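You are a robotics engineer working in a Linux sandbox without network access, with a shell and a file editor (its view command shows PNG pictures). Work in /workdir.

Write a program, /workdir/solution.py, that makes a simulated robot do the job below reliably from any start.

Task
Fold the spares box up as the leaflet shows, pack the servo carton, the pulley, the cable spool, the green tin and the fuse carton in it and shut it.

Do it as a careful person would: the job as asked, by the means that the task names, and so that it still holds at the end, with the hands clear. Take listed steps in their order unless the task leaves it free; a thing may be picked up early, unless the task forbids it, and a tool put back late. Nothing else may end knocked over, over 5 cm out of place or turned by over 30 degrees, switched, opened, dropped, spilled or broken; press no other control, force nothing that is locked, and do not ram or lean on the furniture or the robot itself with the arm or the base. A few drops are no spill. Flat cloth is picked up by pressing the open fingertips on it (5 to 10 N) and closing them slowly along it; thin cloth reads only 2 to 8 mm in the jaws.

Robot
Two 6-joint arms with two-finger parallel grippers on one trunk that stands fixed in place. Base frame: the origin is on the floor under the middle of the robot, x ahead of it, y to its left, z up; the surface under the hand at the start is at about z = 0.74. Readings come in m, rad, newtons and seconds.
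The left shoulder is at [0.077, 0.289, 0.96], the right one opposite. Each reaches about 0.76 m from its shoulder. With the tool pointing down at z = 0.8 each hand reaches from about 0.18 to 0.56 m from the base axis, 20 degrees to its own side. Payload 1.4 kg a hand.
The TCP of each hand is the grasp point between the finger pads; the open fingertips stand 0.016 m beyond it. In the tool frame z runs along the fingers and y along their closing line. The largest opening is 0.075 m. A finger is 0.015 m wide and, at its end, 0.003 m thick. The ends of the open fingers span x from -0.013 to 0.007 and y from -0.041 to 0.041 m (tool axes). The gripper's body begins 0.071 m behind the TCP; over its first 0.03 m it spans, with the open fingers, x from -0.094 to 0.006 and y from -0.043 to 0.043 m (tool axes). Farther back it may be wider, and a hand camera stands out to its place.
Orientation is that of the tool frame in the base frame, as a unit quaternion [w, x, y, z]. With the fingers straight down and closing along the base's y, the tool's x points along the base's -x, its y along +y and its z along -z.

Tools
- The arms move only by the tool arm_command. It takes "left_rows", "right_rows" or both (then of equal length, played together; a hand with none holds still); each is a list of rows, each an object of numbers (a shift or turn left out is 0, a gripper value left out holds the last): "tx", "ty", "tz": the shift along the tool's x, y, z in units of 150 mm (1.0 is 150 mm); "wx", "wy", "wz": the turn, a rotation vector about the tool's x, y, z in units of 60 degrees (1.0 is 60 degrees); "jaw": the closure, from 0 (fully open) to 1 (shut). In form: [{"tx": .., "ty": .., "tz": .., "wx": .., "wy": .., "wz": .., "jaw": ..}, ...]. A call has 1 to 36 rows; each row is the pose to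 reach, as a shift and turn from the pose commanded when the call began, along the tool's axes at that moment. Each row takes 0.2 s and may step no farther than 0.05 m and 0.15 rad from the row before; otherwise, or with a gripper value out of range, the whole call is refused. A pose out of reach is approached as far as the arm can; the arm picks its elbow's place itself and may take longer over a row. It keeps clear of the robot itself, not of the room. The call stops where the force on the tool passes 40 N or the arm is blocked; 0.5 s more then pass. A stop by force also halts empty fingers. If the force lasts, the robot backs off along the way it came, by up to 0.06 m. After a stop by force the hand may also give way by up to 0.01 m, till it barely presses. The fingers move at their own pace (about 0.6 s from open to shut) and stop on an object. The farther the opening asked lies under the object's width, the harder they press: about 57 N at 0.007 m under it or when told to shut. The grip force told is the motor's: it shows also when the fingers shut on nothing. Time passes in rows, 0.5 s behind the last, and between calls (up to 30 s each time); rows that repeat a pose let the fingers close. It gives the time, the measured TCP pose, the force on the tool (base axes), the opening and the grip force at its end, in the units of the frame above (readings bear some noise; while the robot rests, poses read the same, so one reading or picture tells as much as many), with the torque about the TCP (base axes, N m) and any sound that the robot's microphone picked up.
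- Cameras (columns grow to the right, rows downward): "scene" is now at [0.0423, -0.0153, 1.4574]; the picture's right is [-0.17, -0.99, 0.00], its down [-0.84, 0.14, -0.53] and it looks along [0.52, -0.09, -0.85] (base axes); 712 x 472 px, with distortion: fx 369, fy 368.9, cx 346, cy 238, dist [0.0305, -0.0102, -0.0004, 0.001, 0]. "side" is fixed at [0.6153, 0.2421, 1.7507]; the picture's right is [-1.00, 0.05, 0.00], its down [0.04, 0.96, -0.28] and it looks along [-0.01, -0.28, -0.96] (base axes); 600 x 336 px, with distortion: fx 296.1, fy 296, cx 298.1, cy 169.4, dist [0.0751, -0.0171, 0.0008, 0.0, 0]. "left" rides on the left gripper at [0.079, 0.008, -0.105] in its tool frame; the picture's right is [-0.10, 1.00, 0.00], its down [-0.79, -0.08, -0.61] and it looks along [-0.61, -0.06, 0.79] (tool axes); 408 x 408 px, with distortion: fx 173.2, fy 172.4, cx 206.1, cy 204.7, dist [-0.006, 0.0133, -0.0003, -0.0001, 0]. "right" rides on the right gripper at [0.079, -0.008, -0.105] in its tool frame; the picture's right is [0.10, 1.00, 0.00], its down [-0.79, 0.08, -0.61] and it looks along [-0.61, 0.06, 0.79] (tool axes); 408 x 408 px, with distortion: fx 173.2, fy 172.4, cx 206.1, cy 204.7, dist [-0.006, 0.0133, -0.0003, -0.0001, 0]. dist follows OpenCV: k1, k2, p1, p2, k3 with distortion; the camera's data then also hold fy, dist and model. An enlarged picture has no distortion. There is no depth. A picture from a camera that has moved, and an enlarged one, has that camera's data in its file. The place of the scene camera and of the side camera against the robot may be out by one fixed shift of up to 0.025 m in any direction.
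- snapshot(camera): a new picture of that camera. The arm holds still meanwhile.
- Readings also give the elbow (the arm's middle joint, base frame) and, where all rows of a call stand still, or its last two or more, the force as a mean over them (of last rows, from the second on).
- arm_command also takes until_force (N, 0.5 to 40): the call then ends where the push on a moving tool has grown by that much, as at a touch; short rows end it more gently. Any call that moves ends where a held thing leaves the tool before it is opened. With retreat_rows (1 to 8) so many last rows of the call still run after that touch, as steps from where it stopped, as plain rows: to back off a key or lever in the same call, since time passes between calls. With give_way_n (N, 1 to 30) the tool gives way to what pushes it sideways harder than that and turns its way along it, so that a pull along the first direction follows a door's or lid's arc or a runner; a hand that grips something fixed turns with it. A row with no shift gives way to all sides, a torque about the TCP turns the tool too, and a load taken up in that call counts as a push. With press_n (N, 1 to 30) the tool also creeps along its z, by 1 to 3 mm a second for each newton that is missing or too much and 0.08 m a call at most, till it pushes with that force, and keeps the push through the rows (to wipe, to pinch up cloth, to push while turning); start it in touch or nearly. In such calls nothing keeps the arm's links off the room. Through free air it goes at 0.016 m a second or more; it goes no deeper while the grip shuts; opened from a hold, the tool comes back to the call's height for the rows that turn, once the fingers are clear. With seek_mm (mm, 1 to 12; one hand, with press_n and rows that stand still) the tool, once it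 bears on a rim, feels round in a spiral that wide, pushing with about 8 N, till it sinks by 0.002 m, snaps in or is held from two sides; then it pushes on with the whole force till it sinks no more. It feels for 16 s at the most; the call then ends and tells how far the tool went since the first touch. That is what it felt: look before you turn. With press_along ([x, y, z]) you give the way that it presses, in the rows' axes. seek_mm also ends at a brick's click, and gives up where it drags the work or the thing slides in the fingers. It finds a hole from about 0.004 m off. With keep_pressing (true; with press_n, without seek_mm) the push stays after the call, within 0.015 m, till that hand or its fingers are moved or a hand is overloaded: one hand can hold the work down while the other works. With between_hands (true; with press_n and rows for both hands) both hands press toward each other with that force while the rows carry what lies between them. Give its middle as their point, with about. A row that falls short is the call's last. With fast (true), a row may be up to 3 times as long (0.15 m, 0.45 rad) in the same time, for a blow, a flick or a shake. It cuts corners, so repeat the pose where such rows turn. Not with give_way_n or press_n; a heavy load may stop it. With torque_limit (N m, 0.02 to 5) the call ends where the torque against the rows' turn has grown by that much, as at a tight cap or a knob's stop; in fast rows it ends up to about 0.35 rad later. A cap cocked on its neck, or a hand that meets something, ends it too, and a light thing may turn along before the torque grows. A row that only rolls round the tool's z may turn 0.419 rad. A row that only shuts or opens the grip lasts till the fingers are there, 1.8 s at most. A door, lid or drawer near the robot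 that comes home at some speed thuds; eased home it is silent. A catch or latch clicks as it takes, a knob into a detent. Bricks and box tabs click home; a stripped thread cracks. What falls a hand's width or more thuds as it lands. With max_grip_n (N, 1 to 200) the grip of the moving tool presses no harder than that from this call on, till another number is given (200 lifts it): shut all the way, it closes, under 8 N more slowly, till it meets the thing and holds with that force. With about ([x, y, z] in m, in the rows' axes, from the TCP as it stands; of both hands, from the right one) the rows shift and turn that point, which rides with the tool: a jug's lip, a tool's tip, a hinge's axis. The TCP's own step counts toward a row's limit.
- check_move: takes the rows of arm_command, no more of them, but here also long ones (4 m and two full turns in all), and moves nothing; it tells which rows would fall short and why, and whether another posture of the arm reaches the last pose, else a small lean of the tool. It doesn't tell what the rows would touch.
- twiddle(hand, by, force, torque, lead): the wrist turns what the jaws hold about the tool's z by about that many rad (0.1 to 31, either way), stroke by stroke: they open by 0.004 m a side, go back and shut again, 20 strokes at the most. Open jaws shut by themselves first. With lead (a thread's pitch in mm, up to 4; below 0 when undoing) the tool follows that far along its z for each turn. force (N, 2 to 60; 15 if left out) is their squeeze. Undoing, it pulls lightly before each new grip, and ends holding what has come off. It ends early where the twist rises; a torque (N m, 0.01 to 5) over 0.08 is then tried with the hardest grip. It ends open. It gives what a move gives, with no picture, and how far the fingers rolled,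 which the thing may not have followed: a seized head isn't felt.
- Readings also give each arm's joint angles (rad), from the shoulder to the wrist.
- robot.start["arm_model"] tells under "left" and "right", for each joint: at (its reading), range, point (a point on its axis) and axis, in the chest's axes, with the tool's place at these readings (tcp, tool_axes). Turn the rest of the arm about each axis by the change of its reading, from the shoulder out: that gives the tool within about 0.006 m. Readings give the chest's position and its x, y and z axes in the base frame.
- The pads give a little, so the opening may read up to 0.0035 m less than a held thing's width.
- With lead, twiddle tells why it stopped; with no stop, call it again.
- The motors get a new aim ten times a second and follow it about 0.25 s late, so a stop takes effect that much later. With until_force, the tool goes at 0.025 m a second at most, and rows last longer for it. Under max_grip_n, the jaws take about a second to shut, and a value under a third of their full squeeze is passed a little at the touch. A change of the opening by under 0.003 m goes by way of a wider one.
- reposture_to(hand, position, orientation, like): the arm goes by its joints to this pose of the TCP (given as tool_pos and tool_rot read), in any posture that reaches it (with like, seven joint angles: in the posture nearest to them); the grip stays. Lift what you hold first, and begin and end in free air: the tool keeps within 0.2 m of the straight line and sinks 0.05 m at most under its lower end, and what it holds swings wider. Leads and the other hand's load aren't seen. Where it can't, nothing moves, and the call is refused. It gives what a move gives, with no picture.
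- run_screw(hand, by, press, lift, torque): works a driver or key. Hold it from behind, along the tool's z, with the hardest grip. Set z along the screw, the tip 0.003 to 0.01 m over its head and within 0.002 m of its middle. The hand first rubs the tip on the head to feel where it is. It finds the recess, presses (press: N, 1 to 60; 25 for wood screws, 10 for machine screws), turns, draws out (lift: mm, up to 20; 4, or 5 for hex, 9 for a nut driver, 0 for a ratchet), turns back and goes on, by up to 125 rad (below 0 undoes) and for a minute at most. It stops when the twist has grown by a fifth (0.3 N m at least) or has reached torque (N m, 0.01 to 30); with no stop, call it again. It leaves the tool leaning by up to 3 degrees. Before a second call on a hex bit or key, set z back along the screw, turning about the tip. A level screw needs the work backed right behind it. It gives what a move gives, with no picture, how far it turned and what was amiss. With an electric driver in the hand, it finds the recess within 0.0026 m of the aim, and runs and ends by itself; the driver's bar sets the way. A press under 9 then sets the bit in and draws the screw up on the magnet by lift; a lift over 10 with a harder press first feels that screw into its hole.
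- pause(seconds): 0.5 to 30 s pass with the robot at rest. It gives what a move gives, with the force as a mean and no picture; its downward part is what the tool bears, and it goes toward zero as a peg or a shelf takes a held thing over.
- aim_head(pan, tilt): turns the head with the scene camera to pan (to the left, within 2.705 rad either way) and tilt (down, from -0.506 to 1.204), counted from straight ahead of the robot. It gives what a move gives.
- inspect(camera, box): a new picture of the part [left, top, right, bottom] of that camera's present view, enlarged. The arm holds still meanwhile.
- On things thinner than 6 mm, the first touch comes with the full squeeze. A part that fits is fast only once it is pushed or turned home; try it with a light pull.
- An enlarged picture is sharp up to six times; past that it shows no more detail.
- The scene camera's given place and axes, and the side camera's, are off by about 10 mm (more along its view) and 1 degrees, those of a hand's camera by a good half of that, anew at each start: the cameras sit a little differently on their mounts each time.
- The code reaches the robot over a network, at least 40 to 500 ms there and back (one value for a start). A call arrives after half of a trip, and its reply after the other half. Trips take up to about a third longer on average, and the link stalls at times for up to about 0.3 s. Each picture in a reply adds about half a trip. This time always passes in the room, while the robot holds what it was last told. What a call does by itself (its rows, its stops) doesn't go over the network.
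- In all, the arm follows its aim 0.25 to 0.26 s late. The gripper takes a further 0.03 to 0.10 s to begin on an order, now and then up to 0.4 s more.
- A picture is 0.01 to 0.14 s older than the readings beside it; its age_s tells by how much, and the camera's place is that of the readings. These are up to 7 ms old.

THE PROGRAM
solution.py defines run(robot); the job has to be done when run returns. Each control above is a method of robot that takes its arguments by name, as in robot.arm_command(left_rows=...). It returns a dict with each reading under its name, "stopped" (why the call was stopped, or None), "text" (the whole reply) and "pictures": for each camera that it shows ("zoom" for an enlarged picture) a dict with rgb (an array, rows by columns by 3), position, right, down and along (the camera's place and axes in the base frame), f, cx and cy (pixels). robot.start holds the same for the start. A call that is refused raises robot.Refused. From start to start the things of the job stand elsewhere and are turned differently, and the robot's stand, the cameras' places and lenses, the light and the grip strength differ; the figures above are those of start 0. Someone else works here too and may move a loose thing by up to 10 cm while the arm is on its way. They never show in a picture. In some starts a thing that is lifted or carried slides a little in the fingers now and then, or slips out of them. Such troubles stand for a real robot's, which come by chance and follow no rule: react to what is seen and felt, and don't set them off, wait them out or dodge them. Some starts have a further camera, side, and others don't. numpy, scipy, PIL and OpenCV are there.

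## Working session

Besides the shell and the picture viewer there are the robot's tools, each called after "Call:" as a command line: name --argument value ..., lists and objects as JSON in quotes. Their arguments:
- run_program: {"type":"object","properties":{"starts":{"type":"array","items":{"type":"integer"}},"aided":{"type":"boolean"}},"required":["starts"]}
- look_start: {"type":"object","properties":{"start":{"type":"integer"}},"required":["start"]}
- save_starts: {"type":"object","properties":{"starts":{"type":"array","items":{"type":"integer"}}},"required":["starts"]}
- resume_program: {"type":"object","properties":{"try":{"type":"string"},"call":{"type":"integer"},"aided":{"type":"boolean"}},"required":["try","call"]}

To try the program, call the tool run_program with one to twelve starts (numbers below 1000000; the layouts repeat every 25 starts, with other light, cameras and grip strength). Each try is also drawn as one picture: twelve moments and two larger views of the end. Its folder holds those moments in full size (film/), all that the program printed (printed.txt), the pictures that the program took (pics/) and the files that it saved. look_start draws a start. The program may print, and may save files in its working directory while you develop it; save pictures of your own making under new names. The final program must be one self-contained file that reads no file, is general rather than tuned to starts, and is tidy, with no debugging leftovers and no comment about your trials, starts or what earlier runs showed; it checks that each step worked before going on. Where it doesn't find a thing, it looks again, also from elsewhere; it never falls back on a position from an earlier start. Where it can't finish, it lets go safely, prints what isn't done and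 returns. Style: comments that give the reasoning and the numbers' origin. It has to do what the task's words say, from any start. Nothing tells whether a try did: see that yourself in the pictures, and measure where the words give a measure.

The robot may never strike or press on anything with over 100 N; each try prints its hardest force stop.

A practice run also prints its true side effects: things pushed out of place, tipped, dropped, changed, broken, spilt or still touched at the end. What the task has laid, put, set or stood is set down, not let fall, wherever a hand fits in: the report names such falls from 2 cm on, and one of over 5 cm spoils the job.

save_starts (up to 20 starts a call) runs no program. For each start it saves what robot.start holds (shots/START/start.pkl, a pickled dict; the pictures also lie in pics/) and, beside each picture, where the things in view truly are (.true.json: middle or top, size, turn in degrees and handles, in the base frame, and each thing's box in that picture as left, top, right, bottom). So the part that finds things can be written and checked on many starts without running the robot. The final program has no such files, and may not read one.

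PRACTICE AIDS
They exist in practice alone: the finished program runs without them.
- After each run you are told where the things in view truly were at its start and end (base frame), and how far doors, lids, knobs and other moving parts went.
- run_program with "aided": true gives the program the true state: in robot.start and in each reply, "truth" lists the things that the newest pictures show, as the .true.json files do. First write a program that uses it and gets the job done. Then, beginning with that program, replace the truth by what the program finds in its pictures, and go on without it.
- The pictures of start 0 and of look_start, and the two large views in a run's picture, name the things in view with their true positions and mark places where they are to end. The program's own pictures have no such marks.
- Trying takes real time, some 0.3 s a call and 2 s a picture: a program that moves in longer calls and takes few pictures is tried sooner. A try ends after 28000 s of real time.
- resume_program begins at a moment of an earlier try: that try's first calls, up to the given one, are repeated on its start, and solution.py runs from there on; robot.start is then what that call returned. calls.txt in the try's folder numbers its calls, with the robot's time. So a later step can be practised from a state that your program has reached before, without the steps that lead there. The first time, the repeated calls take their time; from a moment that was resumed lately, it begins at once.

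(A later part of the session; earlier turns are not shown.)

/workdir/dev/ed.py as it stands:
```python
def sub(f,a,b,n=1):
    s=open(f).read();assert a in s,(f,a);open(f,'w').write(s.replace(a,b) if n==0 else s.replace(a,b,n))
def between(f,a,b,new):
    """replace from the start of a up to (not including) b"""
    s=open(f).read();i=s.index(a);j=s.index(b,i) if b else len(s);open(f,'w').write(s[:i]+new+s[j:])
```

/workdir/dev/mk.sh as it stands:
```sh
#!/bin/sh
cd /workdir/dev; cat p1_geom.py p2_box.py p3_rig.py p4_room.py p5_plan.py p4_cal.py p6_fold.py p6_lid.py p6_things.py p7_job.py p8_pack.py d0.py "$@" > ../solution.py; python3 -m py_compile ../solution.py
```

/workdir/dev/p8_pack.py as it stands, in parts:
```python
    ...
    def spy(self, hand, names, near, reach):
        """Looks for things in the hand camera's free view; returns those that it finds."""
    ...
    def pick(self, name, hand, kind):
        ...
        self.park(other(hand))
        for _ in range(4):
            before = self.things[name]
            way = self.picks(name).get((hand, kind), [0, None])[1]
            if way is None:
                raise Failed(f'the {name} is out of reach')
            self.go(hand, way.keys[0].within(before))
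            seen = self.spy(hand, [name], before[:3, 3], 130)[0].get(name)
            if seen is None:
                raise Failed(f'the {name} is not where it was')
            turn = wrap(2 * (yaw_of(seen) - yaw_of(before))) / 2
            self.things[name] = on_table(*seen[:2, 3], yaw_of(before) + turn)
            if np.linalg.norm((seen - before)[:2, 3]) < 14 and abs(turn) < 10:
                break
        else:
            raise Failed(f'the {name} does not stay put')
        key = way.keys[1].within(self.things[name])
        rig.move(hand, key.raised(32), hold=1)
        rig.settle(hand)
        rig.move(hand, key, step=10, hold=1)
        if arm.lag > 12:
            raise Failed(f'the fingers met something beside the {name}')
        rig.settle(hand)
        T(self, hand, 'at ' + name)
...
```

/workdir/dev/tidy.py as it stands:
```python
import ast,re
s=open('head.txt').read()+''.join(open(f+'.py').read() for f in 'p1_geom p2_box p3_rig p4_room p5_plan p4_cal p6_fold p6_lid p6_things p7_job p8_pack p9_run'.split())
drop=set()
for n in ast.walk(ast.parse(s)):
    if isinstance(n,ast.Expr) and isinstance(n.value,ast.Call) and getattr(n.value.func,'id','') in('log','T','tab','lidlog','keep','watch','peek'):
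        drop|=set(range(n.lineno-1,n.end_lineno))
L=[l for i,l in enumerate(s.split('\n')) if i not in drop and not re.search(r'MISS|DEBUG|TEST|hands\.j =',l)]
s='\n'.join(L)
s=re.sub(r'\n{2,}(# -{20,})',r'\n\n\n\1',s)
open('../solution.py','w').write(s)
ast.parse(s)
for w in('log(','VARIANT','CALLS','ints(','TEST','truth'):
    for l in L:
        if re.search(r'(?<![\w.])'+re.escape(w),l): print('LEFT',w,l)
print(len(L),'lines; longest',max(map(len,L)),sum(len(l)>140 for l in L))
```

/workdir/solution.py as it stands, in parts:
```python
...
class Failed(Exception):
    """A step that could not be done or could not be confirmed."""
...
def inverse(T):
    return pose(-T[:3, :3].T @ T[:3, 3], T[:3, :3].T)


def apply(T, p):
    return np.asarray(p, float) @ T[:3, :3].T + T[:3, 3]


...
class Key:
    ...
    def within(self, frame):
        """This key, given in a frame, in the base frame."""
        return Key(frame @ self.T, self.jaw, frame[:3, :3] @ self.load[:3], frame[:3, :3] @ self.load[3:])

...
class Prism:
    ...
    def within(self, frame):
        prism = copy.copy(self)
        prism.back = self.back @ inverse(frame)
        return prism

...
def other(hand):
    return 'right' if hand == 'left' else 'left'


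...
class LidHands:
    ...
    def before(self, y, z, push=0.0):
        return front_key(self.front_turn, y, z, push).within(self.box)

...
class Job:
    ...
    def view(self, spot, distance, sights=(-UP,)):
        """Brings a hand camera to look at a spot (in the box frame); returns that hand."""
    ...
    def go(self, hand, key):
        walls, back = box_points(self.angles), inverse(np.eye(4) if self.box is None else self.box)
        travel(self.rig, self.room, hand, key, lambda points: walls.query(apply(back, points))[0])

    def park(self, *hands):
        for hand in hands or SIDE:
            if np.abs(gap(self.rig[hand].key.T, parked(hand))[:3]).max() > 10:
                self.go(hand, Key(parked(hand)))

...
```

```bash
cd /workdir/dev; sed -n 290,380p p7_job.py; cat p6_things.py; ls ../runs | tail -5
```

```text
    def next_move(self):
        """The easiest of the next moves and how to do it; the box is slid to a better place first if that helps."""
        names, *later = self.pending()
        steps = {name: self.packing(name) if name in THINGS else plan_step(name, self.angles) for name in names}
        for name, step in steps.items():
            for ways in (step.ways, *step.helps):
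                ways.shuffle(self.failures.get(name, 0))

        def easiest():
            choices = {name: step.choose(self.rig, self.room, self.box) for name, step in steps.items()}
            # The box fills up as it is packed, so there the hardest thing goes first.
            self.move = (min if names[0] in THINGS else max)(names, key=lambda name: choices[name].score if choices[name] else -np.inf)
            return choices[self.move]

        choice = easiest()
        # The flat blank has nothing to grip, so it is slid as little as may be; a lid that is down covers the walls.
        flat, covered = all(self.angles.get(side, 0) <= 55 for side in SIDES), self.angles.get('back', 0) + self.angles.get('lid', 0) > 145
        if not covered and (choice is None or choice.score < (3 if flat or self.move in THINGS else EASY)):
            path, scores = self.better_place(steps, [] if flat else later, flat, choice is None)
            if path is not None and (choice is None or (scores.min() if self.move in THINGS else scores.max()) > choice.score + 2):
                self.slide(path)
                choice = easiest()
        if choice is None:
            raise Failed(f'no hand can get at the {self.move}')
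        log('==', self.move, choice.hand, round(choice.score), 'cost', round(choice.way.cost, 1), [(round(w.cost, 1), w.keys[1].jaw) for w in choice.helps], 't', round(self.rig.reply['time_s']))
        return choice

    def better_place(self, steps, later, flat, needed):
        """The path to the best place for some steps (name -> Step) and the two groups after them, and the steps' scores there."""
        ahead, then = dict(self.angles), []
        for group in [steps] + [group for group in later if group[0] in LEAVES][:2]:
            then += [plan_step(name, ahead) for name in group if group is not steps]
            for name in group:
                ahead.update(LEAVES.get(name, {}))
        # On a crowded table the few good places may lie between those tried first. Only if there is
        # none at all is the box squeezed through gaps where it may brush something.
        for least, stride, enough in ((3, 2, 2), (3, 1, -np.inf), (-8, 1, -np.inf))[:2 + needed]:
            slides = (Shifts if flat else Slides)(self.rig, self.room, self.box, self.angles,
                                                  slide_grips(self.angles, (0, -30, 30), (0,)), least, stride)
            path, scores = best_place(self.rig, self.room, slides, list(steps.values()), then, 0.1 if flat else 0.004)
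            if scores.max() > enough:
                break
            then = []
        return path, scores

    def work(self):
        """Does all moves. After a failure the hands are cleared and the box is measured anew."""
        lost, chores = False, {'things': self.get_ready, 'count': self.count_things, 'tray': self.put_back_tray}
        while self.pending():
            try:
                if lost:
                    self.clear()
                    self.relocate()
                    lost = False
                self.move = self.pending()[0][0]
                if self.move in chores:
                    chores[self.move]()
                else:
                    self.do(self.next_move())
                self.done.add(self.move)
                keep(self.move.replace(' ', '_'), self)
            except Failed as failure:
                self.failures[self.move], lost = self.failures.get(self.move, 0) + 1, True
                if self.move in THINGS:
                    self.done.discard('things')
                log('FAILED', failure, changes(self.rig.reply))
                if self.failures[self.move] > PATIENCE:
                    raise
                print(f'Trying again, since {failure}.')

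    def withdraw(self):
        """Leaves the place in order, however far the job has got."""
        for tidy in (self.clear, self.put_back_tray, self.clear) if self.room else ():
            try:
                tidy()
            except Exception as failure:
                print(f'While clearing up: {failure!r}.')

    def do(self, choice):
        name = self.move
        if name in SIDES:
            self.crease(name, choice, 45, 77.5, 145)
        elif name in TUCKS:
            self.crease(name, choice, 35.2 if name == 'flap' else 36.2, TUCKED[name], 0 if name == 'flap' else 165)
            self.rise(choice.hand, 150)
            self.measure_shape(choice.hand)
        elif name in EARS:
            self.ear(name, choice)
        elif name in THINGS:
            self.pack(name, choice)
        elif name == 'top':

# ---------------------------------------------------------------- the things to pack

class Thing:
    """A thing's size, its white label's size, the hue (0 is red, 120 green) and depth of the colour around
    that label, and its place in the box. All but the place were measured on close pictures."""

    def __init__(self, size, label, hue, depth, cell):
        self.size, self.label, self.hue, self.depth, self.cell = np.array(size, float), np.array(label, float), hue, depth, cell
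        self.round = size[0] == size[1]

    def corners(self, floor):
        return np.concatenate([at_height(loop(self.size[:2], self.round, 8), floor + z) for z in (0, self.size[2])])

    def prism(self, T):
        return Prism(T, self.size[:2], TRAY_FLOOR + self.size[2], self.size[0] / 2 * self.round)


# The three small things go in a row at the front and the two large ones behind them. That leaves over
# 20 mm for the fingers beside each, and the wings and the flap their room along the walls.
THINGS = {'servo carton': Thing((56, 42, 26), (48, 33), 216, 0.65, (37, 33)),
          'pulley': Thing((48, 48, 24), (0, 0), 45, 0.5, (-37, 34)),
          'cable spool': Thing((42, 42, 24), (30, 30), 358, 0.65, (63, -28)),
          'green tin': Thing((39, 39, 25), (32, 32), 147, 0.25, (-2, -28)),
          'fuse carton': Thing((46, 32, 22), (40, 26), 48, 0.65, (-64, -27))}


def loop(size, is_round, count=24):
    """Points round a circle or a rectangle of this size."""
    if is_round:
        return np.array([[cos(a), sin(a)] for a in np.arange(count) * 360 / count]) * size / 2
    along = np.linspace(-0.75, 0.75, count // 4)
    return np.array([(a, s)[::way] for s in (1, -1) for way in (1, -1) for a in along]) * size / 2


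# Bare card and the other things score 0.35 at most. Glare lowers a thing's own score, so less will do where it is expected.
CLEAR, FAINT = 0.55, 0.42


def find_thing(picture, camera, name, near, reach):
    """The pose of a thing that stands upright within reach of a place, with a score up to 1.

    The picture is redrawn on the plane of the thing's top, in logarithms of the colours. Their
    differences across the label's edge are the same in shade and light and under any colour cast.
    """
    thing, pad = THINGS[name], 36
    span = np.arange(-reach - pad, reach + pad + 1.0)
    xy = near[:2] + np.stack(np.meshgrid(span, span, indexing='ij'), -1)
    top = TABLE_Z + TRAY_FLOOR + thing.size[2]
    colour = cv2.GaussianBlur(from_above(picture, camera, np.log(picture.rgb.astype('f4') + 8), xy, top), (0, 0), 0.7)
    along, across = (colour @ np.float32([cos(hue), cos(hue - 120), cos(hue - 240)]) for hue in (thing.hue, thing.hue + 90))

    def at(image, offset):
        i, j = np.round(offset).astype(int) + pad
        return image[i:i + 2 * reach + 1, j:j + 2 * reach + 1]

    if thing.label.any():
        rim = (thing.size[:2] - thing.label).min() / 2
        yaws = [0] if thing.round else np.arange(0, 180, 5)
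        pairs = np.stack([loop(thing.label + rim, thing.round), loop(thing.label - 4, thing.round)], 1)
        white = colour.min(-1)

        def contrast(a, b):
            tinted = at(along, a) - at(along, b) - np.abs(at(across, a) - at(across, b))
            return np.tanh(np.minimum(2.5 * tinted / thing.depth, 4 * (at(white, b) - at(white, a))))

        scores = []
        for yaw in yaws:
            # The weakest side counts extra, or any white corner on the blue table would pass for the blue carton.
            sides = [sum(contrast(*pair) for pair in side) / len(side) for side in np.split(pairs @ rot(UP, yaw)[:2, :2].T, 4)]
            scores.append(0.6 * np.mean(sides, axis=0) + 0.4 * np.min(sides, axis=0))
        scores = np.array(scores)
    else:
        # The pulley has no label and is coloured much like the card; its dark 8 mm bore gives it away.
        yaws, light = [0], colour.mean(-1)
        edge = np.mean([np.tanh(np.linalg.norm(at(colour, p * 21.5) - at(colour, p * 26.5), axis=-1) / 0.25) for p in loop(2, True)],
                       axis=0)
        face = np.min([at(light, p) for r in (16, 26) for p in loop(r, True, 8)], axis=0)
        bore = np.tanh((face - np.max([at(light, p) for p in loop(3, True, 4)], axis=0)) / 0.2)
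        warm = np.tanh(np.min([at(along, p) for p in loop(30, True, 8)], axis=0) * 2.5 / thing.depth)
        scores = (np.minimum(bore, warm) * edge)[None]
    k, i, j = np.unravel_index(scores.argmax(), scores.shape)
    # The peak is flat, so its middle is taken.
    ks, di, dj = np.nonzero(scores > scores.max() - 0.04)
    close = np.hypot(di - i, dj - j) < 6
    yaw = yaws[k] + np.mean(wrap(2 * (np.array(yaws)[ks[close]] - yaws[k]))) / 2
    return on_table(*(near[:2] - reach + [di[close].mean(), dj[close].mean()]), yaw), float(scores.max())


# The fingers' outer faces over their first 56 mm, and the walls that they have to pass.
FINGERS = np.array([[5 - part * (10 + 0.85 * d), s * (3 + 0.3 * d), -d]
                    for d in np.arange(0, 57, 4.0) for part in (0, 0.5, 1) for s in (1, -1)])
WALLS = [Prism(pose([x, y, 0]), size, 46) for x, y, size in ((-HALF_W, 0, (4, 150)), (HALF_W, 0, (4, 150)), (0, -73, (225, 10)),
                                                             (-85, 71, (54, 6)), (85, 71, (54, 6)))]
# The part of a hand camera's picture that the fingers leave free.
FREE_VIEW = [70, 0, 342, 272]
# How high a thing is lifted off the tray and held over the box, to pass the other things and the walls.
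LIFT, OVER = 42.0, 58.0


def finger_room(T, jaw, prisms):
    points = apply(T, FINGERS + np.sign(FINGERS[:, 1:2]) * EY * jaw / 2)
    return min((prism.distance(points).min() for prism in prisms), default=AMPLE)


def grasp(turn, pitch, floor):
    """The tool pose, in a thing's frame, that has the pads' middle on its axis and the tips just off the floor."""
    R = rot(UP, turn) @ rot(EY, pitch) @ axes(-UP, EX)
    return pose([*(R @ [3, 0, 10])[:2], floor + 3.5 + 5 * abs(sin(pitch))], R)


def grasps(name, floor=TRAY_FLOOR, T=np.eye(4), prisms=()):
    """Ways to pick up a thing that stands at T. Their kind, the pitch and the width gripped, has to be kept till it is set down."""
    thing = THINGS[name]
    for turn, pitch in itertools.product(range(0, 360, 20 if thing.round else 90), (0, 15, -15, 25, -25, 34, 42)):
        G, width = grasp(turn, pitch, floor), thing.size[int(turn % 180 == 0)]
        room, jaw = max((min(finger_room(T @ G, jaw, prisms), 10) - (75 - jaw) / 8, jaw) for jaw in (75, width + 14))
        if room > 0:
            key = Key(G, jaw)
            yield Way([key.raised(60), key], 0.005 * pitch ** 2 + 10 - room + 2 * (width > thing.size[1]), kind=(pitch, width))


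def drops(name, kinds, packed):
    """Ways to set a thing down in the box; kinds maps each kind of grasp to the hands that can pick it up so.

    It goes to its own place, unless another thing has come to lie there.
    """
    thing = THINGS[name]
    there = WALLS + [THINGS[n].prism(T) for n, T in packed.items()]
    to_come = [t.prism(pose([*t.cell, 0], rot(UP, 90))) for n, t in THINGS.items() if n != name and n not in packed]
    outline_ = at_height(loop(thing.size[:2] + 4 * (not thing.round), thing.round), 10)
    for cells in ([thing.cell], list(itertools.product(range(-75, 76, 25), (-30, 3, 36)))):
        ways = []
        for cell, turn, ((pitch, width), hands) in itertools.product(cells, range(0, 360, 15), kinds.items()):
            T = pose([*cell, 0], rot(UP, turn + 90 * (width > thing.size[1])))
            key, edge = Key(pose([*cell, 0]) @ grasp(turn, pitch, CARD), width + 10), apply(T, outline_)
            room = min(finger_room(key.T, key.jaw, there), *(prism.distance(edge).min() for prism in there))
            if room > 2:
                spare = min((prism.distance(edge).min() for prism in to_come), default=AMPLE)
                cost = 0.003 * pitch ** 2 + 1.5 * max(0, 8 - room) + 0.5 * np.clip(8 - spare, 0, 12)
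                ways.append(Way([key.raised(OVER), key], cost, hands, kind=(pitch, width), place=T))
        if ways:
            break
    return ways


def rim_grips(move, prisms):
    """Ways to draw the tray to a pose in its own frame, by its rim. A pull through its middle doesn't turn it.

    Where the rim is far away, the hand has to lean outwards; the inner tip then comes down only as
    the fingers close, so it starts further in.
    """
    for turn, part in itertools.product(range(0, 360, 90), np.linspace(-1, 1, 9)):
        side, (length, depth) = rot(UP, turn), TRAY[::-1 if turn % 180 else 1]
        point = np.array([part * (length / 2 - 30), 2.5 - depth / 2, 0])
        lever = abs(cross(unit(move[:3, 3] + 1e-6), side @ point)[2])
        for flip, pitch, tilt in itertools.product((0, 180), (0, -15, 15, -28, 28), (0, 14, 27)) if lever < 130 else ():
            R = rot(EX, tilt) @ rot(UP, flip) @ rot(EY, pitch) @ axes(-UP, EX)
            G = pose([0, 0, 0], side) @ pose(point + [0, tilt / 7, TRAY_FLOOR + 1 + 5 * abs(sin(pitch))], R)
            room = finger_room(G, 30, prisms)
            if room > 3:
                keys = [Key(blend(np.eye(4), move, s) @ G, 30, -2 * UP) for s in (0, 0.5, 1)]
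                yield Way([keys[0].raised(45), *keys, keys[2].raised(45)], 0.1 * abs(pitch) + 0.3 * tilt + lever / 12 + max(0, 10 - room))


def pulls(rig, room, tray, things):
    """Shifts of the tray that bring all these things (name -> pose) within reach, the best first."""
    shifts = np.array([np.zeros(3)] + [mm * rot(UP, a) @ EX for mm in range(30, 241, 30) for a in range(0, 360, 15)])
    moves = np.array([pose(shift) for shift in shifts])
    ease = np.full(len(shifts), 20.0)
    for name, T in things.items():
        ways, rides = Ways(grasps(name), box_points({})), loaded_tray(tray).distance(T[:3, 3]) < 0
        places = moves @ T if rides else np.broadcast_to(T, moves.shape)
        ease = np.minimum(ease, np.max([ways.scores(arm.model, room.having([]), places) for arm in rig.arms.values()], axis=0))
    edges = apply_each(moves @ tray, at_height(loop(TRAY, False), 6))
    fits = (room.having([]).distance(edges).min(1) > 0) & (on_map(room.support, (moves @ tray)[:, :3, 3]) > 70)
    fits[0] = True
    # Moving the tray at all takes time and may go wrong, so it has to gain something.
    value = np.where(fits, ease - np.linalg.norm(shifts, axis=1) / 40 - 5 * shifts.any(1), -np.inf)
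    return [shifts[i] for i in np.argsort(-value) if np.isfinite(value[i])]
082_start308
082_start309
082_start310
082_start311
082_start312
```

```bash
cd /workdir/dev; cat > /tmp/e.py <<'EOF'
from ed import *
sub('p8_pack.py', """            if seen is None:
                raise Failed(f'the {name} is not where it was')
""", """            if seen is None:
                # A hand that leans far over sees the thing's top almost edge-on, so look from above as well.
                seen = self.spy(self.view(apply(inverse(self.box), before[:3, 3]), 260), [name], before[:3, 3], 130)[0].get(name)
                if seen is None:
                    raise Failed(f'the {name} is not where it was')
                self.park(other(hand))
                self.go(hand, way.keys[0].within(before))
""")
EOF
PYTHONPATH=. python3 /tmp/e.py; python3 tidy.py; python3 unused.py; diff ../solution.py old/solution_081.py; cp ../solution.py old/solution_083.py
```

```text
3061 lines; longest 139 0
unused def run
unused globals ['run']
2971,2976c2971
<                 # A hand that leans far over sees the thing's top almost edge-on, so look from above as well.
<                 seen = self.spy(self.view(apply(inverse(self.box), before[:3, 3]), 260), [name], before[:3, 3], 130)[0].get(name)
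<                 if seen is None:
<                     raise Failed(f'the {name} is not where it was')
<                 self.park(other(hand))
<                 self.go(hand, way.keys[0].within(before))
---
>                 raise Failed(f'the {name} is not where it was')
```

Call:
run_program --starts '[305,325,326,327,328,329,330,331,332,333,334]'

```text
start 305: the program ran to its end; ended at 1695 s after 631 calls; force stops 0; side effects: none; picture: runs/083_start305/film.png
truly, at the start (base frame, m): spares box middle [0.416, -0.196, 0.741], turned -57.0 degrees; servo carton middle [0.474, 0.145, 0.757], turned 107.0 degrees; spares box inside top [0.417, -0.195, 0.743], turned -57.0 degrees; pulley middle [0.449, 0.242, 0.756], turned 107.0 degrees; cable spool middle [0.57, 0.173, 0.756], turned 107.0 degrees; green tin middle [0.564, 0.278, 0.756], turned 107.0 degrees; fuse carton middle [0.656, 0.21, 0.755], turned 107.0 degrees; spares box left side middle [0.343, -0.083, 0.741], turned to 0.0 degrees (shut 90.0, open 0.0); spares box left front ear middle [0.258, -0.139, 0.741], turned to -0.0 degrees (shut 90.0, open 0.0); spares box left back ear middle [0.425, -0.03, 0.741], turned to 0.0 degrees (shut 90.0, open 0.0); spares box front wall middle [0.333, -0.25, 0.741], turned to -0.0 degrees (shut 90.0, open 0.0); spares box back wall middle [0.499, -0.142, 0.741], turned to -0.0 degrees (shut 90.0, open 0.0); spares box wall top middle [0.311, -0.264, 0.741], turned to -0.0 degrees (shut 90.0, open 0.0); spares box left lid wing middle [0.512, 0.015, 0.741], turned to 0.0 degrees (shut 90.0, open 0.0); spares box inner wall middle [0.29, -0.278, 0.741], turned to -0.0 degrees (shut 90.0, open 0.0); spares box lid middle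 [0.578, -0.09, 0.741], turned to 0.0 degrees (shut 90.0, open 0.0)
truly, at the end (base frame, m): spares box middle [0.4, -0.06, 0.741], turned -180.0 degrees; servo carton middle [0.364, -0.098, 0.756], turned 74.0 degrees; spares box inside top [0.4, -0.062, 0.743], turned -180.0 degrees; pulley middle [0.437, -0.094, 0.755], turned 132.0 degrees; cable spool middle [0.337, -0.037, 0.755], turned 168.0 degrees; green tin middle [0.402, -0.033, 0.755], turned 92.0 degrees; fuse carton middle [0.467, -0.032, 0.754], turned 120.0 degrees; spares box right front ear middle [0.317, 0.013, 0.764], turned to 89.6 degrees (shut 90.0, open 0.0); spares box wall top middle [0.4, 0.013, 0.787], turned to 81.8 degrees (shut 90.0, open 0.0); spares box front wall middle [0.4, 0.017, 0.764], turned to 89.4 degrees (shut 90.0, open 0.0); spares box inner wall middle [0.4, 0.01, 0.765], turned to 97.2 degrees (shut 90.0, open 0.0); spares box lid flap middle [0.4, 0.005, 0.762], turned to 84.4 degrees (shut 90.0, open 0.0); spares tray middle [0.549, 0.218, 0.746], turned 109.0 degrees; spares box right side middle [0.289, -0.061, 0.764], turned to 89.7 degrees (shut 90.0, open 0.0); spares box right lid wing middle [0.296, -0.066, 0.766], turned to 97.9 degrees (shut 90.0, open 0.0); spares box right back ear middle [0.315, -0.134, 0.764], turned to 89.4 degrees (shut 90.0, open 0.0)
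truly, parts that move: spares box left side turns from 90 (shut) to 0 (open) degrees: 0 at the start, 0 to 137.4 on the way, 90 at the end; spares box left front ear turns from 90 (shut) to 0 (open) degrees: -0 at the start, -6.1 to 143.7 on the way, 89.6 at the end; spares box left back ear turns from 90 (shut) to 0 (open) degrees: 0 at the start, -6.1 to 153.6 on the way, 89.4 at the end; spares box front wall turns from 90 (shut) to 0 (open) degrees: -0 at the start, -0.2 to 93.2 on the way, 89.4 at the end; spares box back wall turns from 90 (shut) to 0 (open) degrees: -0 at the start, -0.2 to 90.6 on the way, 87.4 at the end; spares box wall top turns from 90 (shut) to 0 (open) degrees: -0 at the start, -0.1 to 92.8 on the way, 81.8 at the end; spares box left lid wing turns from 90 (shut) to 0 (open) degrees: 0 at the start, 0 to 162.6 on the way, 96.8 at the end; spares box inner wall turns from 90 (shut) to 0 (open) degrees: -0 at the start, -1.1 to 109.7 on the way, 97.2 at the end
Trying again, since the back wall would not stay bent.
Trying again, since the box does not look as it should.
Trying again, since the box does not look as it should.
The box is folded, packed and shut.

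start 325: the program ran to its end; ended at 1530 s after 622 calls; force stops 0; side effects: none; picture: runs/083_start325/film.png
truly, at the start (base frame, m): spares box middle [0.393, -0.165, 0.741], turned -156.0 degrees; servo carton middle [0.75, -0.021, 0.757], turned 177.0 degrees; spares box inside top [0.394, -0.167, 0.743], turned -156.0 degrees; pulley middle [0.65, -0.01, 0.756], turned 177.0 degrees; cable spool middle [0.758, 0.079, 0.756], turned 177.0 degrees; green tin middle [0.658, 0.11, 0.756], turned 177.0 degrees; fuse carton middle [0.754, 0.172, 0.755], turned 177.0 degrees; spares box right front ear middle [0.229, -0.126, 0.741], turned to -0.0 degrees (shut 90.0, open 0.0); spares box right side middle [0.27, -0.219, 0.741], turned to 0.0 degrees (shut 90.0, open 0.0); spares box front wall middle [0.353, -0.074, 0.741], turned to -0.0 degrees (shut 90.0, open 0.0); spares box wall top middle [0.342, -0.05, 0.741], turned to -0.0 degrees (shut 90.0, open 0.0); spares box inner wall middle [0.332, -0.027, 0.741], turned to 0.0 degrees (shut 90.0, open 0.0); spares box right back ear middle [0.31, -0.309, 0.741], turned to 0.0 degrees (shut 90.0, open 0.0); spares box back wall middle [0.433, -0.256, 0.741], turned to -0.0 degrees (shut 90.0, open 0.0); spares box left front ear middle [0.474, -0.018, 0.741], turned to -0.0 degrees (shut 90.0, open 0.0); spares box left side middle [0.516, -0.111, 0.741], turned to 0.0 degrees (shut 90.0, open 0.0)
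truly, at the end (base frame, m): spares box middle [0.358, -0.096, 0.741], turned -179.0 degrees; servo carton middle [0.322, -0.128, 0.756], turned 62.0 degrees; spares box inside top [0.358, -0.097, 0.743], turned -179.0 degrees; pulley middle [0.393, -0.131, 0.755], turned -178.0 degrees; cable spool middle [0.293, -0.07, 0.755], turned 132.0 degrees; green tin middle [0.358, -0.066, 0.755], turned 110.0 degrees; fuse carton middle [0.423, -0.066, 0.754], turned 60.0 degrees; yellow duster middle [0.146, -0.571, 0.756]; wash dish middle [0.15, -0.573, 0.753], turned -135.0 degrees; red cloth middle [0.307, -0.73, 0.754]; wash dish middle [0.307, -0.73, 0.753], turned -135.0 degrees; spares box right front ear middle [0.274, -0.024, 0.764], turned to 89.6 degrees (shut 90.0, open 0.0); spares box wall top middle [0.357, -0.022, 0.786], turned to 90.7 degrees (shut 90.0, open 0.0); spares box right back ear middle [0.274, -0.171, 0.764], turned to 89.4 degrees (shut 90.0, open 0.0); spares box front wall middle [0.357, -0.019, 0.764], turned to 89.4 degrees (shut 90.0, open 0.0); spares box inner wall middle [0.357, -0.026, 0.764], turned to 88.4 degrees (shut 90.0, open 0.0)
truly, parts that move: spares box right front ear turns from 90 (shut) to 0 (open) degrees: -0 at the start, -4.7 to 139.8 on the way, 89.6 at the end; spares box right side turns from 90 (shut) to 0 (open) degrees: 0 at the start, 0 to 136.7 on the way, 89.7 at the end; spares box front wall turns from 90 (shut) to 0 (open) degrees: -0 at the start, -0.2 to 93.1 on the way, 89.4 at the end; spares box wall top turns from 90 (shut) to 0 (open) degrees: -0 at the start, -0 to 94.7 on the way, 90.7 at the end; spares box inner wall turns from 90 (shut) to 0 (open) degrees: 0 at the start, -0.8 to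 109.9 on the way, 88.4 at the end; spares box right back ear turns from 90 (shut) to 0 (open) degrees: 0 at the start, -4.7 to 155.4 on the way, 89.4 at the end; spares box back wall turns from 90 (shut) to 0 (open) degrees: -0 at the start, -0.4 to 90.6 on the way, 87.4 at the end; spares box left front ear turns from 90 (shut) to 0 (open) degrees: -0 at the start, -9.7 to 143.9 on the way, 89.6 at the end
The box is folded, packed and shut.

start 326: the program ran to its end; ended at 1489 s after 673 calls; force stops 4, the hardest at 40 N; side effects: none; picture: runs/083_start326/film.png
truly, at the start (base frame, m): spares box middle [0.28, -0.199, 0.741], turned -141.0 degrees; servo carton middle [0.673, 0.009, 0.757], turned -145.0 degrees; spares box inside top [0.281, -0.2, 0.743], turned -141.0 degrees; pulley middle [0.588, -0.044, 0.756], turned -145.0 degrees; cable spool middle [0.617, 0.092, 0.756], turned -145.0 degrees; green tin middle [0.519, 0.054, 0.756], turned -145.0 degrees; fuse carton middle [0.555, 0.162, 0.755], turned -145.0 degrees; spares box left side middle [0.385, -0.115, 0.741], turned to 0.0 degrees (shut 90.0, open 0.0); spares box left front ear middle [0.321, -0.036, 0.741], turned to -0.0 degrees (shut 90.0, open 0.0); spares box front wall middle [0.218, -0.122, 0.741], turned to -0.0 degrees (shut 90.0, open 0.0); spares box wall top middle [0.202, -0.101, 0.741], turned to -0.0 degrees (shut 90.0, open 0.0); spares box inner wall middle [0.186, -0.082, 0.741], turned to 0.0 degrees (shut 90.0, open 0.0); spares box left back ear middle [0.446, -0.193, 0.741], turned to 0.0 degrees (shut 90.0, open 0.0); spares box back wall middle [0.342, -0.277, 0.741], turned to -0.0 degrees (shut 90.0, open 0.0); spares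 tray middle [0.579, 0.059, 0.746], turned -145.0 degrees; spares box right side middle [0.175, -0.283, 0.741], turned to 0.0 degrees (shut 90.0, open 0.0)
truly, at the end (base frame, m): spares box middle [0.4, -0.208, 0.741], turned 164.0 degrees; servo carton middle [0.361, -0.232, 0.756], turned -167.0 degrees; spares box inside top [0.399, -0.21, 0.743], turned 164.0 degrees; pulley middle [0.429, -0.253, 0.755], turned -142.0 degrees; cable spool middle [0.347, -0.162, 0.755], turned -83.0 degrees; green tin middle [0.411, -0.18, 0.755], turned -52.0 degrees; fuse carton middle [0.471, -0.198, 0.754], turned -150.0 degrees; spares box right back ear middle [0.297, -0.256, 0.764], turned to 89.4 degrees (shut 90.0, open 0.0); spares box back wall middle [0.379, -0.283, 0.764], turned to 87.4 degrees (shut 90.0, open 0.0); spares box left back ear middle [0.463, -0.302, 0.764], turned to 89.4 degrees (shut 90.0, open 0.0); spares box lid middle [0.398, -0.215, 0.783], turned to 95.2 degrees (shut 90.0, open 0.0); spares box right lid wing middle [0.297, -0.185, 0.766], turned to 95.4 degrees (shut 90.0, open 0.0); spares box right side middle [0.292, -0.178, 0.764], turned to 89.9 degrees (shut 90.0, open 0.0); yellow duster middle [0.04, -0.677, 0.756]; wash dish middle [0.044, -0.679, 0.753], turned -135.0 degrees; box leaflet middle [0.615, -0.516, 0.873], turned -141.0 degrees
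truly, parts that move: spares box left side turns from 90 (shut) to 0 (open) degrees: 0 at the start, 0 to 137.8 on the way, 89.7 at the end; spares box left front ear turns from 90 (shut) to 0 (open) degrees: -0 at the start, -7 to 142.8 on the way, 89.6 at the end; spares box front wall turns from 90 (shut) to 0 (open) degrees: -0 at the start, -0.7 to 92.8 on the way, 89.4 at the end; spares box wall top turns from 90 (shut) to 0 (open) degrees: -0 at the start, -0 to 94.9 on the way, 86.4 at the end; spares box inner wall turns from 90 (shut) to 0 (open) degrees: 0 at the start, -1 to 108.8 on the way, 92.7 at the end; spares box left back ear turns from 90 (shut) to 0 (open) degrees: 0 at the start, -6.9 to 154.3 on the way, 89.4 at the end; spares box back wall turns from 90 (shut) to 0 (open) degrees: -0 at the start, -0.3 to 90.6 on the way, 87.4 at the end; spares box right side turns from 90 (shut) to 0 (open) degrees: 0 at the start, 0 to 132 on the way, 89.9 at the end
The box is folded, packed and shut.

start 327: the program ran to its end; ended at 1731 s after 718 calls; force stops 6, the hardest at 40 N; side effects: none; picture: runs/083_start327/film.png
truly, at the start (base frame, m): spares box middle [0.268, -0.213, 0.741], turned -135.0 degrees; servo carton middle [0.491, 0.028, 0.757], turned 37.0 degrees; spares box inside top [0.27, -0.215, 0.743], turned -135.0 degrees; pulley middle [0.574, 0.085, 0.756], turned 37.0 degrees; cable spool middle [0.55, -0.053, 0.756], turned 37.0 degrees; green tin middle [0.646, -0.011, 0.756], turned 37.0 degrees; fuse carton middle [0.614, -0.121, 0.755], turned 37.0 degrees; spares box left back ear middle [0.433, -0.19, 0.741], turned to 0.0 degrees (shut 90.0, open 0.0); spares box back wall middle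 [0.338, -0.284, 0.741], turned to -0.0 degrees (shut 90.0, open 0.0); spares box left side middle [0.364, -0.119, 0.741], turned to 0.0 degrees (shut 90.0, open 0.0); spares box left lid wing middle [0.495, -0.266, 0.741], turned to 0.0 degrees (shut 90.0, open 0.0); spares box lid middle [0.404, -0.351, 0.741], turned to 0.0 degrees (shut 90.0, open 0.0); spares box front wall middle [0.199, -0.143, 0.741], turned to -0.0 degrees (shut 90.0, open 0.0); spares box left front ear middle [0.292, -0.047, 0.741], turned to -0.0 degrees (shut 90.0, open 0.0); spares box right back ear middle [0.242, -0.378, 0.741], turned to 0.0 degrees (shut 90.0, open 0.0); spares box lid flap middle [0.467, -0.415, 0.741], turned to 0.0 degrees (shut 90.0, open 0.0)
truly, at the end (base frame, m): spares box middle [0.327, -0.226, 0.741], turned 180.0 degrees; servo carton middle [0.29, -0.259, 0.756], turned 105.0 degrees; spares box inside top [0.327, -0.227, 0.743], turned 180.0 degrees; pulley middle [0.366, -0.257, 0.755], turned 60.0 degrees; cable spool middle [0.263, -0.198, 0.755], turned 175.0 degrees; green tin middle [0.332, -0.198, 0.755], turned 4.0 degrees; fuse carton middle [0.391, -0.197, 0.754], turned 59.0 degrees; spares box right back ear middle [0.241, -0.299, 0.764], turned to 89.4 degrees (shut 90.0, open 0.0); spares box back wall middle [0.327, -0.303, 0.764], turned to 87.4 degrees (shut 90.0, open 0.0); yellow duster middle [0.075, -0.642, 0.756]; wash dish middle [0.079, -0.643, 0.753], turned -135.0 degrees; spares box right lid wing middle [0.222, -0.23, 0.767], turned to 96.2 degrees (shut 90.0, open 0.0); spares box lid middle [0.327, -0.233, 0.784], turned to 94.7 degrees (shut 90.0, open 0.0); spares box right side middle [0.216, -0.225, 0.764], turned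 to 89.5 degrees (shut 90.0, open 0.0); spares box left back ear middle [0.413, -0.3, 0.764], turned to 89.4 degrees (shut 90.0, open 0.0); spares box left lid wing middle [0.433, -0.231, 0.767], turned to 95.5 degrees (shut 90.0, open 0.0)
truly, parts that move: spares box left back ear turns from 90 (shut) to 0 (open) degrees: 0 at the start, -2.7 to 157.3 on the way, 89.4 at the end; spares box back wall turns from 90 (shut) to 0 (open) degrees: -0 at the start, -0.6 to 90.7 on the way, 87.4 at the end; spares box left side turns from 90 (shut) to 0 (open) degrees: 0 at the start, 0 to 135.7 on the way, 90.8 at the end; spares box left lid wing turns from 90 (shut) to 0 (open) degrees: 0 at the start, 0 to 160.8 on the way, 95.5 at the end; spares box lid turns from 90 (shut) to 0 (open) degrees: 0 at the start, -0.6 to 94.7 on the way, 94.7 at the end; spares box front wall turns from 90 (shut) to 0 (open) degrees: -0 at the start, -7 to 93.2 on the way, 89.4 at the end; spares box left front ear turns from 90 (shut) to 0 (open) degrees: -0 at the start, -2.7 to 133.3 on the way, 89.6 at the end; spares box right back ear turns from 90 (shut) to 0 (open) degrees: 0 at the start, -1.6 to 162 on the way, 89.4 at the end
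Trying again, since the left side would not fold.
Trying again, since the left front ear jammed.
The box is folded, packed and shut.

start 328: the program ran to its end; ended at 1665 s after 629 calls; force stops 1, the hardest at 40 N; side effects: none; picture: runs/083_start328/film.png
truly, at the start (base frame, m): spares box middle [0.294, -0.179, 0.741], turned -133.0 degrees; servo carton middle [0.72, 0.009, 0.757], turned -129.0 degrees; spares box inside top [0.295, -0.181, 0.743], turned -133.0 degrees; pulley middle [0.653, -0.065, 0.756], turned -129.0 degrees; cable spool middle [0.644, 0.074, 0.756], turned -129.0 degrees; green tin middle [0.56, 0.011, 0.756], turned -129.0 degrees; fuse carton middle [0.566, 0.125, 0.755], turned -129.0 degrees; spares box back wall middle [0.366, -0.248, 0.741], turned to -0.0 degrees (shut 90.0, open 0.0); spares box left side middle [0.387, -0.082, 0.741], turned to 0.0 degrees (shut 90.0, open 0.0); spares box left back ear middle [0.458, -0.15, 0.741], turned to 0.0 degrees (shut 90.0, open 0.0); spares box front wall middle [0.222, -0.111, 0.741], turned to -0.0 degrees (shut 90.0, open 0.0); spares box lid middle [0.434, -0.312, 0.741], turned to 0.0 degrees (shut 90.0, open 0.0); spares box right side middle [0.202, -0.277, 0.741], turned to 0.0 degrees (shut 90.0, open 0.0); spares box right back ear middle [0.274, -0.344, 0.741], turned to 0.0 degrees (shut 90.0, open 0.0); spares box wall top middle [0.203, -0.093, 0.741], turned to -0.0 degrees (shut 90.0, open 0.0); spares box left lid wing middle [0.522, -0.224, 0.741], turned to 0.0 degrees (shut 90.0, open 0.0)
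truly, at the end (base frame, m): spares box middle [0.308, -0.215, 0.741], turned -180.0 degrees; servo carton middle [0.271, -0.249, 0.756], turned 166.0 degrees; spares box inside top [0.308, -0.217, 0.743], turned -180.0 degrees; pulley middle [0.344, -0.25, 0.755], turned -107.0 degrees; cable spool middle [0.241, -0.183, 0.755], turned -24.0 degrees; green tin middle [0.311, -0.185, 0.755], turned 52.0 degrees; fuse carton middle [0.373, -0.186, 0.754], turned -134.0 degrees; spares box right back ear middle [0.223, -0.289, 0.764], turned to 89.4 degrees (shut 90.0, open 0.0); spares box back wall middle [0.309, -0.293, 0.764], turned to 87.4 degrees (shut 90.0, open 0.0); spares box lid middle [0.308, -0.222, 0.783], turned to 95.2 degrees (shut 90.0, open 0.0); spares box right lid wing middle [0.203, -0.22, 0.766], turned to 96.5 degrees (shut 90.0, open 0.0); spares box left back ear middle [0.395, -0.288, 0.764], turned to 89.4 degrees (shut 90.0, open 0.0); spares box right side middle [0.197, -0.215, 0.764], turned to 90.2 degrees (shut 90.0, open 0.0); yellow duster middle [0.04, -0.677, 0.756]; wash dish middle [0.044, -0.679, 0.753], turned -135.0 degrees; spares box left lid wing middle [0.413, -0.22, 0.766], turned to 97.3 degrees (shut 90.0, open 0.0)
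truly, parts that move: spares box back wall turns from 90 (shut) to 0 (open) degrees: -0 at the start, -0.1 to 90.6 on the way, 87.4 at the end; spares box left side turns from 90 (shut) to 0 (open) degrees: 0 at the start, 0 to 134.6 on the way, 89.7 at the end; spares box left back ear turns from 90 (shut) to 0 (open) degrees: 0 at the start, -0.9 to 159.7 on the way, 89.4 at the end; spares box front wall turns from 90 (shut) to 0 (open) degrees: -0 at the start, -0.2 to 94.6 on the way, 89.4 at the end; spares box lid turns from 90 (shut) to 0 (open) degrees: 0 at the start, -0.2 to 95.2 on the way, 95.2 at the end; spares box right side turns from 90 (shut) to 0 (open) degrees: 0 at the start, 0 to 134.6 on the way, 90.2 at the end; spares box right back ear turns from 90 (shut) to 0 (open) degrees: 0 at the start, -0.7 to 160.3 on the way, 89.4 at the end; spares box wall top turns from 90 (shut) to 0 (open) degrees: -0 at the start, -0 to 98.1 on the way, 81.6 at the end
The box is folded, packed and shut.

start 329: the program ran to its end; ended at 1551 s after 639 calls; force stops 2, the hardest at 40 N; side effects: none; picture: runs/083_start329/film.png
truly, at the start (base frame, m): spares box middle [0.392, -0.246, 0.741], turned -158.0 degrees; servo carton middle [0.558, 0.085, 0.757], turned 26.0 degrees; spares box inside top [0.392, -0.248, 0.743], turned -158.0 degrees; pulley middle [0.65, 0.125, 0.756], turned 26.0 degrees; cable spool middle [0.601, -0.005, 0.756], turned 26.0 degrees; green tin middle [0.703, 0.017, 0.756], turned 26.0 degrees; fuse carton middle [0.651, -0.084, 0.755], turned 26.0 degrees; spares box right side middle [0.268, -0.297, 0.741], turned to 0.0 degrees (shut 90.0, open 0.0); spares box front wall middle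 [0.354, -0.154, 0.741], turned to -0.0 degrees (shut 90.0, open 0.0); spares box right front ear middle [0.229, -0.203, 0.741], turned to -0.0 degrees (shut 90.0, open 0.0); spares box wall top middle [0.344, -0.13, 0.741], turned to -0.0 degrees (shut 90.0, open 0.0); spares box inner wall middle [0.334, -0.107, 0.741], turned to 0.0 degrees (shut 90.0, open 0.0); spares box back wall middle [0.43, -0.338, 0.741], turned to -0.0 degrees (shut 90.0, open 0.0); spares box right back ear middle [0.306, -0.388, 0.741], turned to 0.0 degrees (shut 90.0, open 0.0); spares box left side middle [0.516, -0.195, 0.741], turned to 0.0 degrees (shut 90.0, open 0.0); spares box left front ear middle [0.477, -0.101, 0.741], turned to -0.0 degrees (shut 90.0, open 0.0)
truly, at the end (base frame, m): spares box middle [0.319, -0.221, 0.741], turned -177.0 degrees; servo carton middle [0.282, -0.255, 0.756], turned 77.0 degrees; spares box inside top [0.319, -0.223, 0.743], turned -177.0 degrees; pulley middle [0.357, -0.253, 0.755], turned -117.0 degrees; cable spool middle [0.252, -0.196, 0.755], turned 58.0 degrees; green tin middle [0.319, -0.195, 0.755], turned -80.0 degrees; fuse carton middle [0.381, -0.191, 0.754], turned 47.0 degrees; spares box right back ear middle [0.236, -0.298, 0.764], turned to 89.4 degrees (shut 90.0, open 0.0); spares box back wall middle [0.322, -0.299, 0.764], turned to 87.4 degrees (shut 90.0, open 0.0); yellow duster middle [0.137, -0.651, 0.756]; wash dish middle [0.14, -0.653, 0.753], turned -131.0 degrees; spares box right lid wing middle [0.215, -0.231, 0.767], turned to 97.2 degrees (shut 90.0, open 0.0); spares box lid middle [0.319, -0.228, 0.784], turned to 94.7 degrees (shut 90.0, open 0.0); spares box right side middle [0.207, -0.226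, 0.764], turned to 89.5 degrees (shut 90.0, open 0.0); spares box left back ear middle [0.408, -0.291, 0.764], turned to 89.4 degrees (shut 90.0, open 0.0); spares box left lid wing middle [0.424, -0.221, 0.767], turned to 96.9 degrees (shut 90.0, open 0.0)
truly, parts that move: spares box right side turns from 90 (shut) to 0 (open) degrees: 0 at the start, 0 to 138.5 on the way, 89.5 at the end; spares box front wall turns from 90 (shut) to 0 (open) degrees: -0 at the start, -0.2 to 93.2 on the way, 89.4 at the end; spares box right front ear turns from 90 (shut) to 0 (open) degrees: -0 at the start, -8.5 to 135.2 on the way, 89.6 at the end; spares box wall top turns from 90 (shut) to 0 (open) degrees: -0 at the start, -0 to 94.4 on the way, 83.9 at the end; spares box inner wall turns from 90 (shut) to 0 (open) degrees: 0 at the start, -1 to 110.1 on the way, 95.1 at the end; spares box back wall turns from 90 (shut) to 0 (open) degrees: -0 at the start, -0.4 to 90.6 on the way, 87.4 at the end; spares box right back ear turns from 90 (shut) to 0 (open) degrees: 0 at the start, -8.4 to 161.6 on the way, 89.4 at the end; spares box left side turns from 90 (shut) to 0 (open) degrees: 0 at the start, 0 to 136.1 on the way, 90.1 at the end
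The box is folded, packed and shut.

start 330: the program ran to its end; ended at 1980 s after 763 calls; force stops 0; side effects: none; picture: runs/083_start330/film.png
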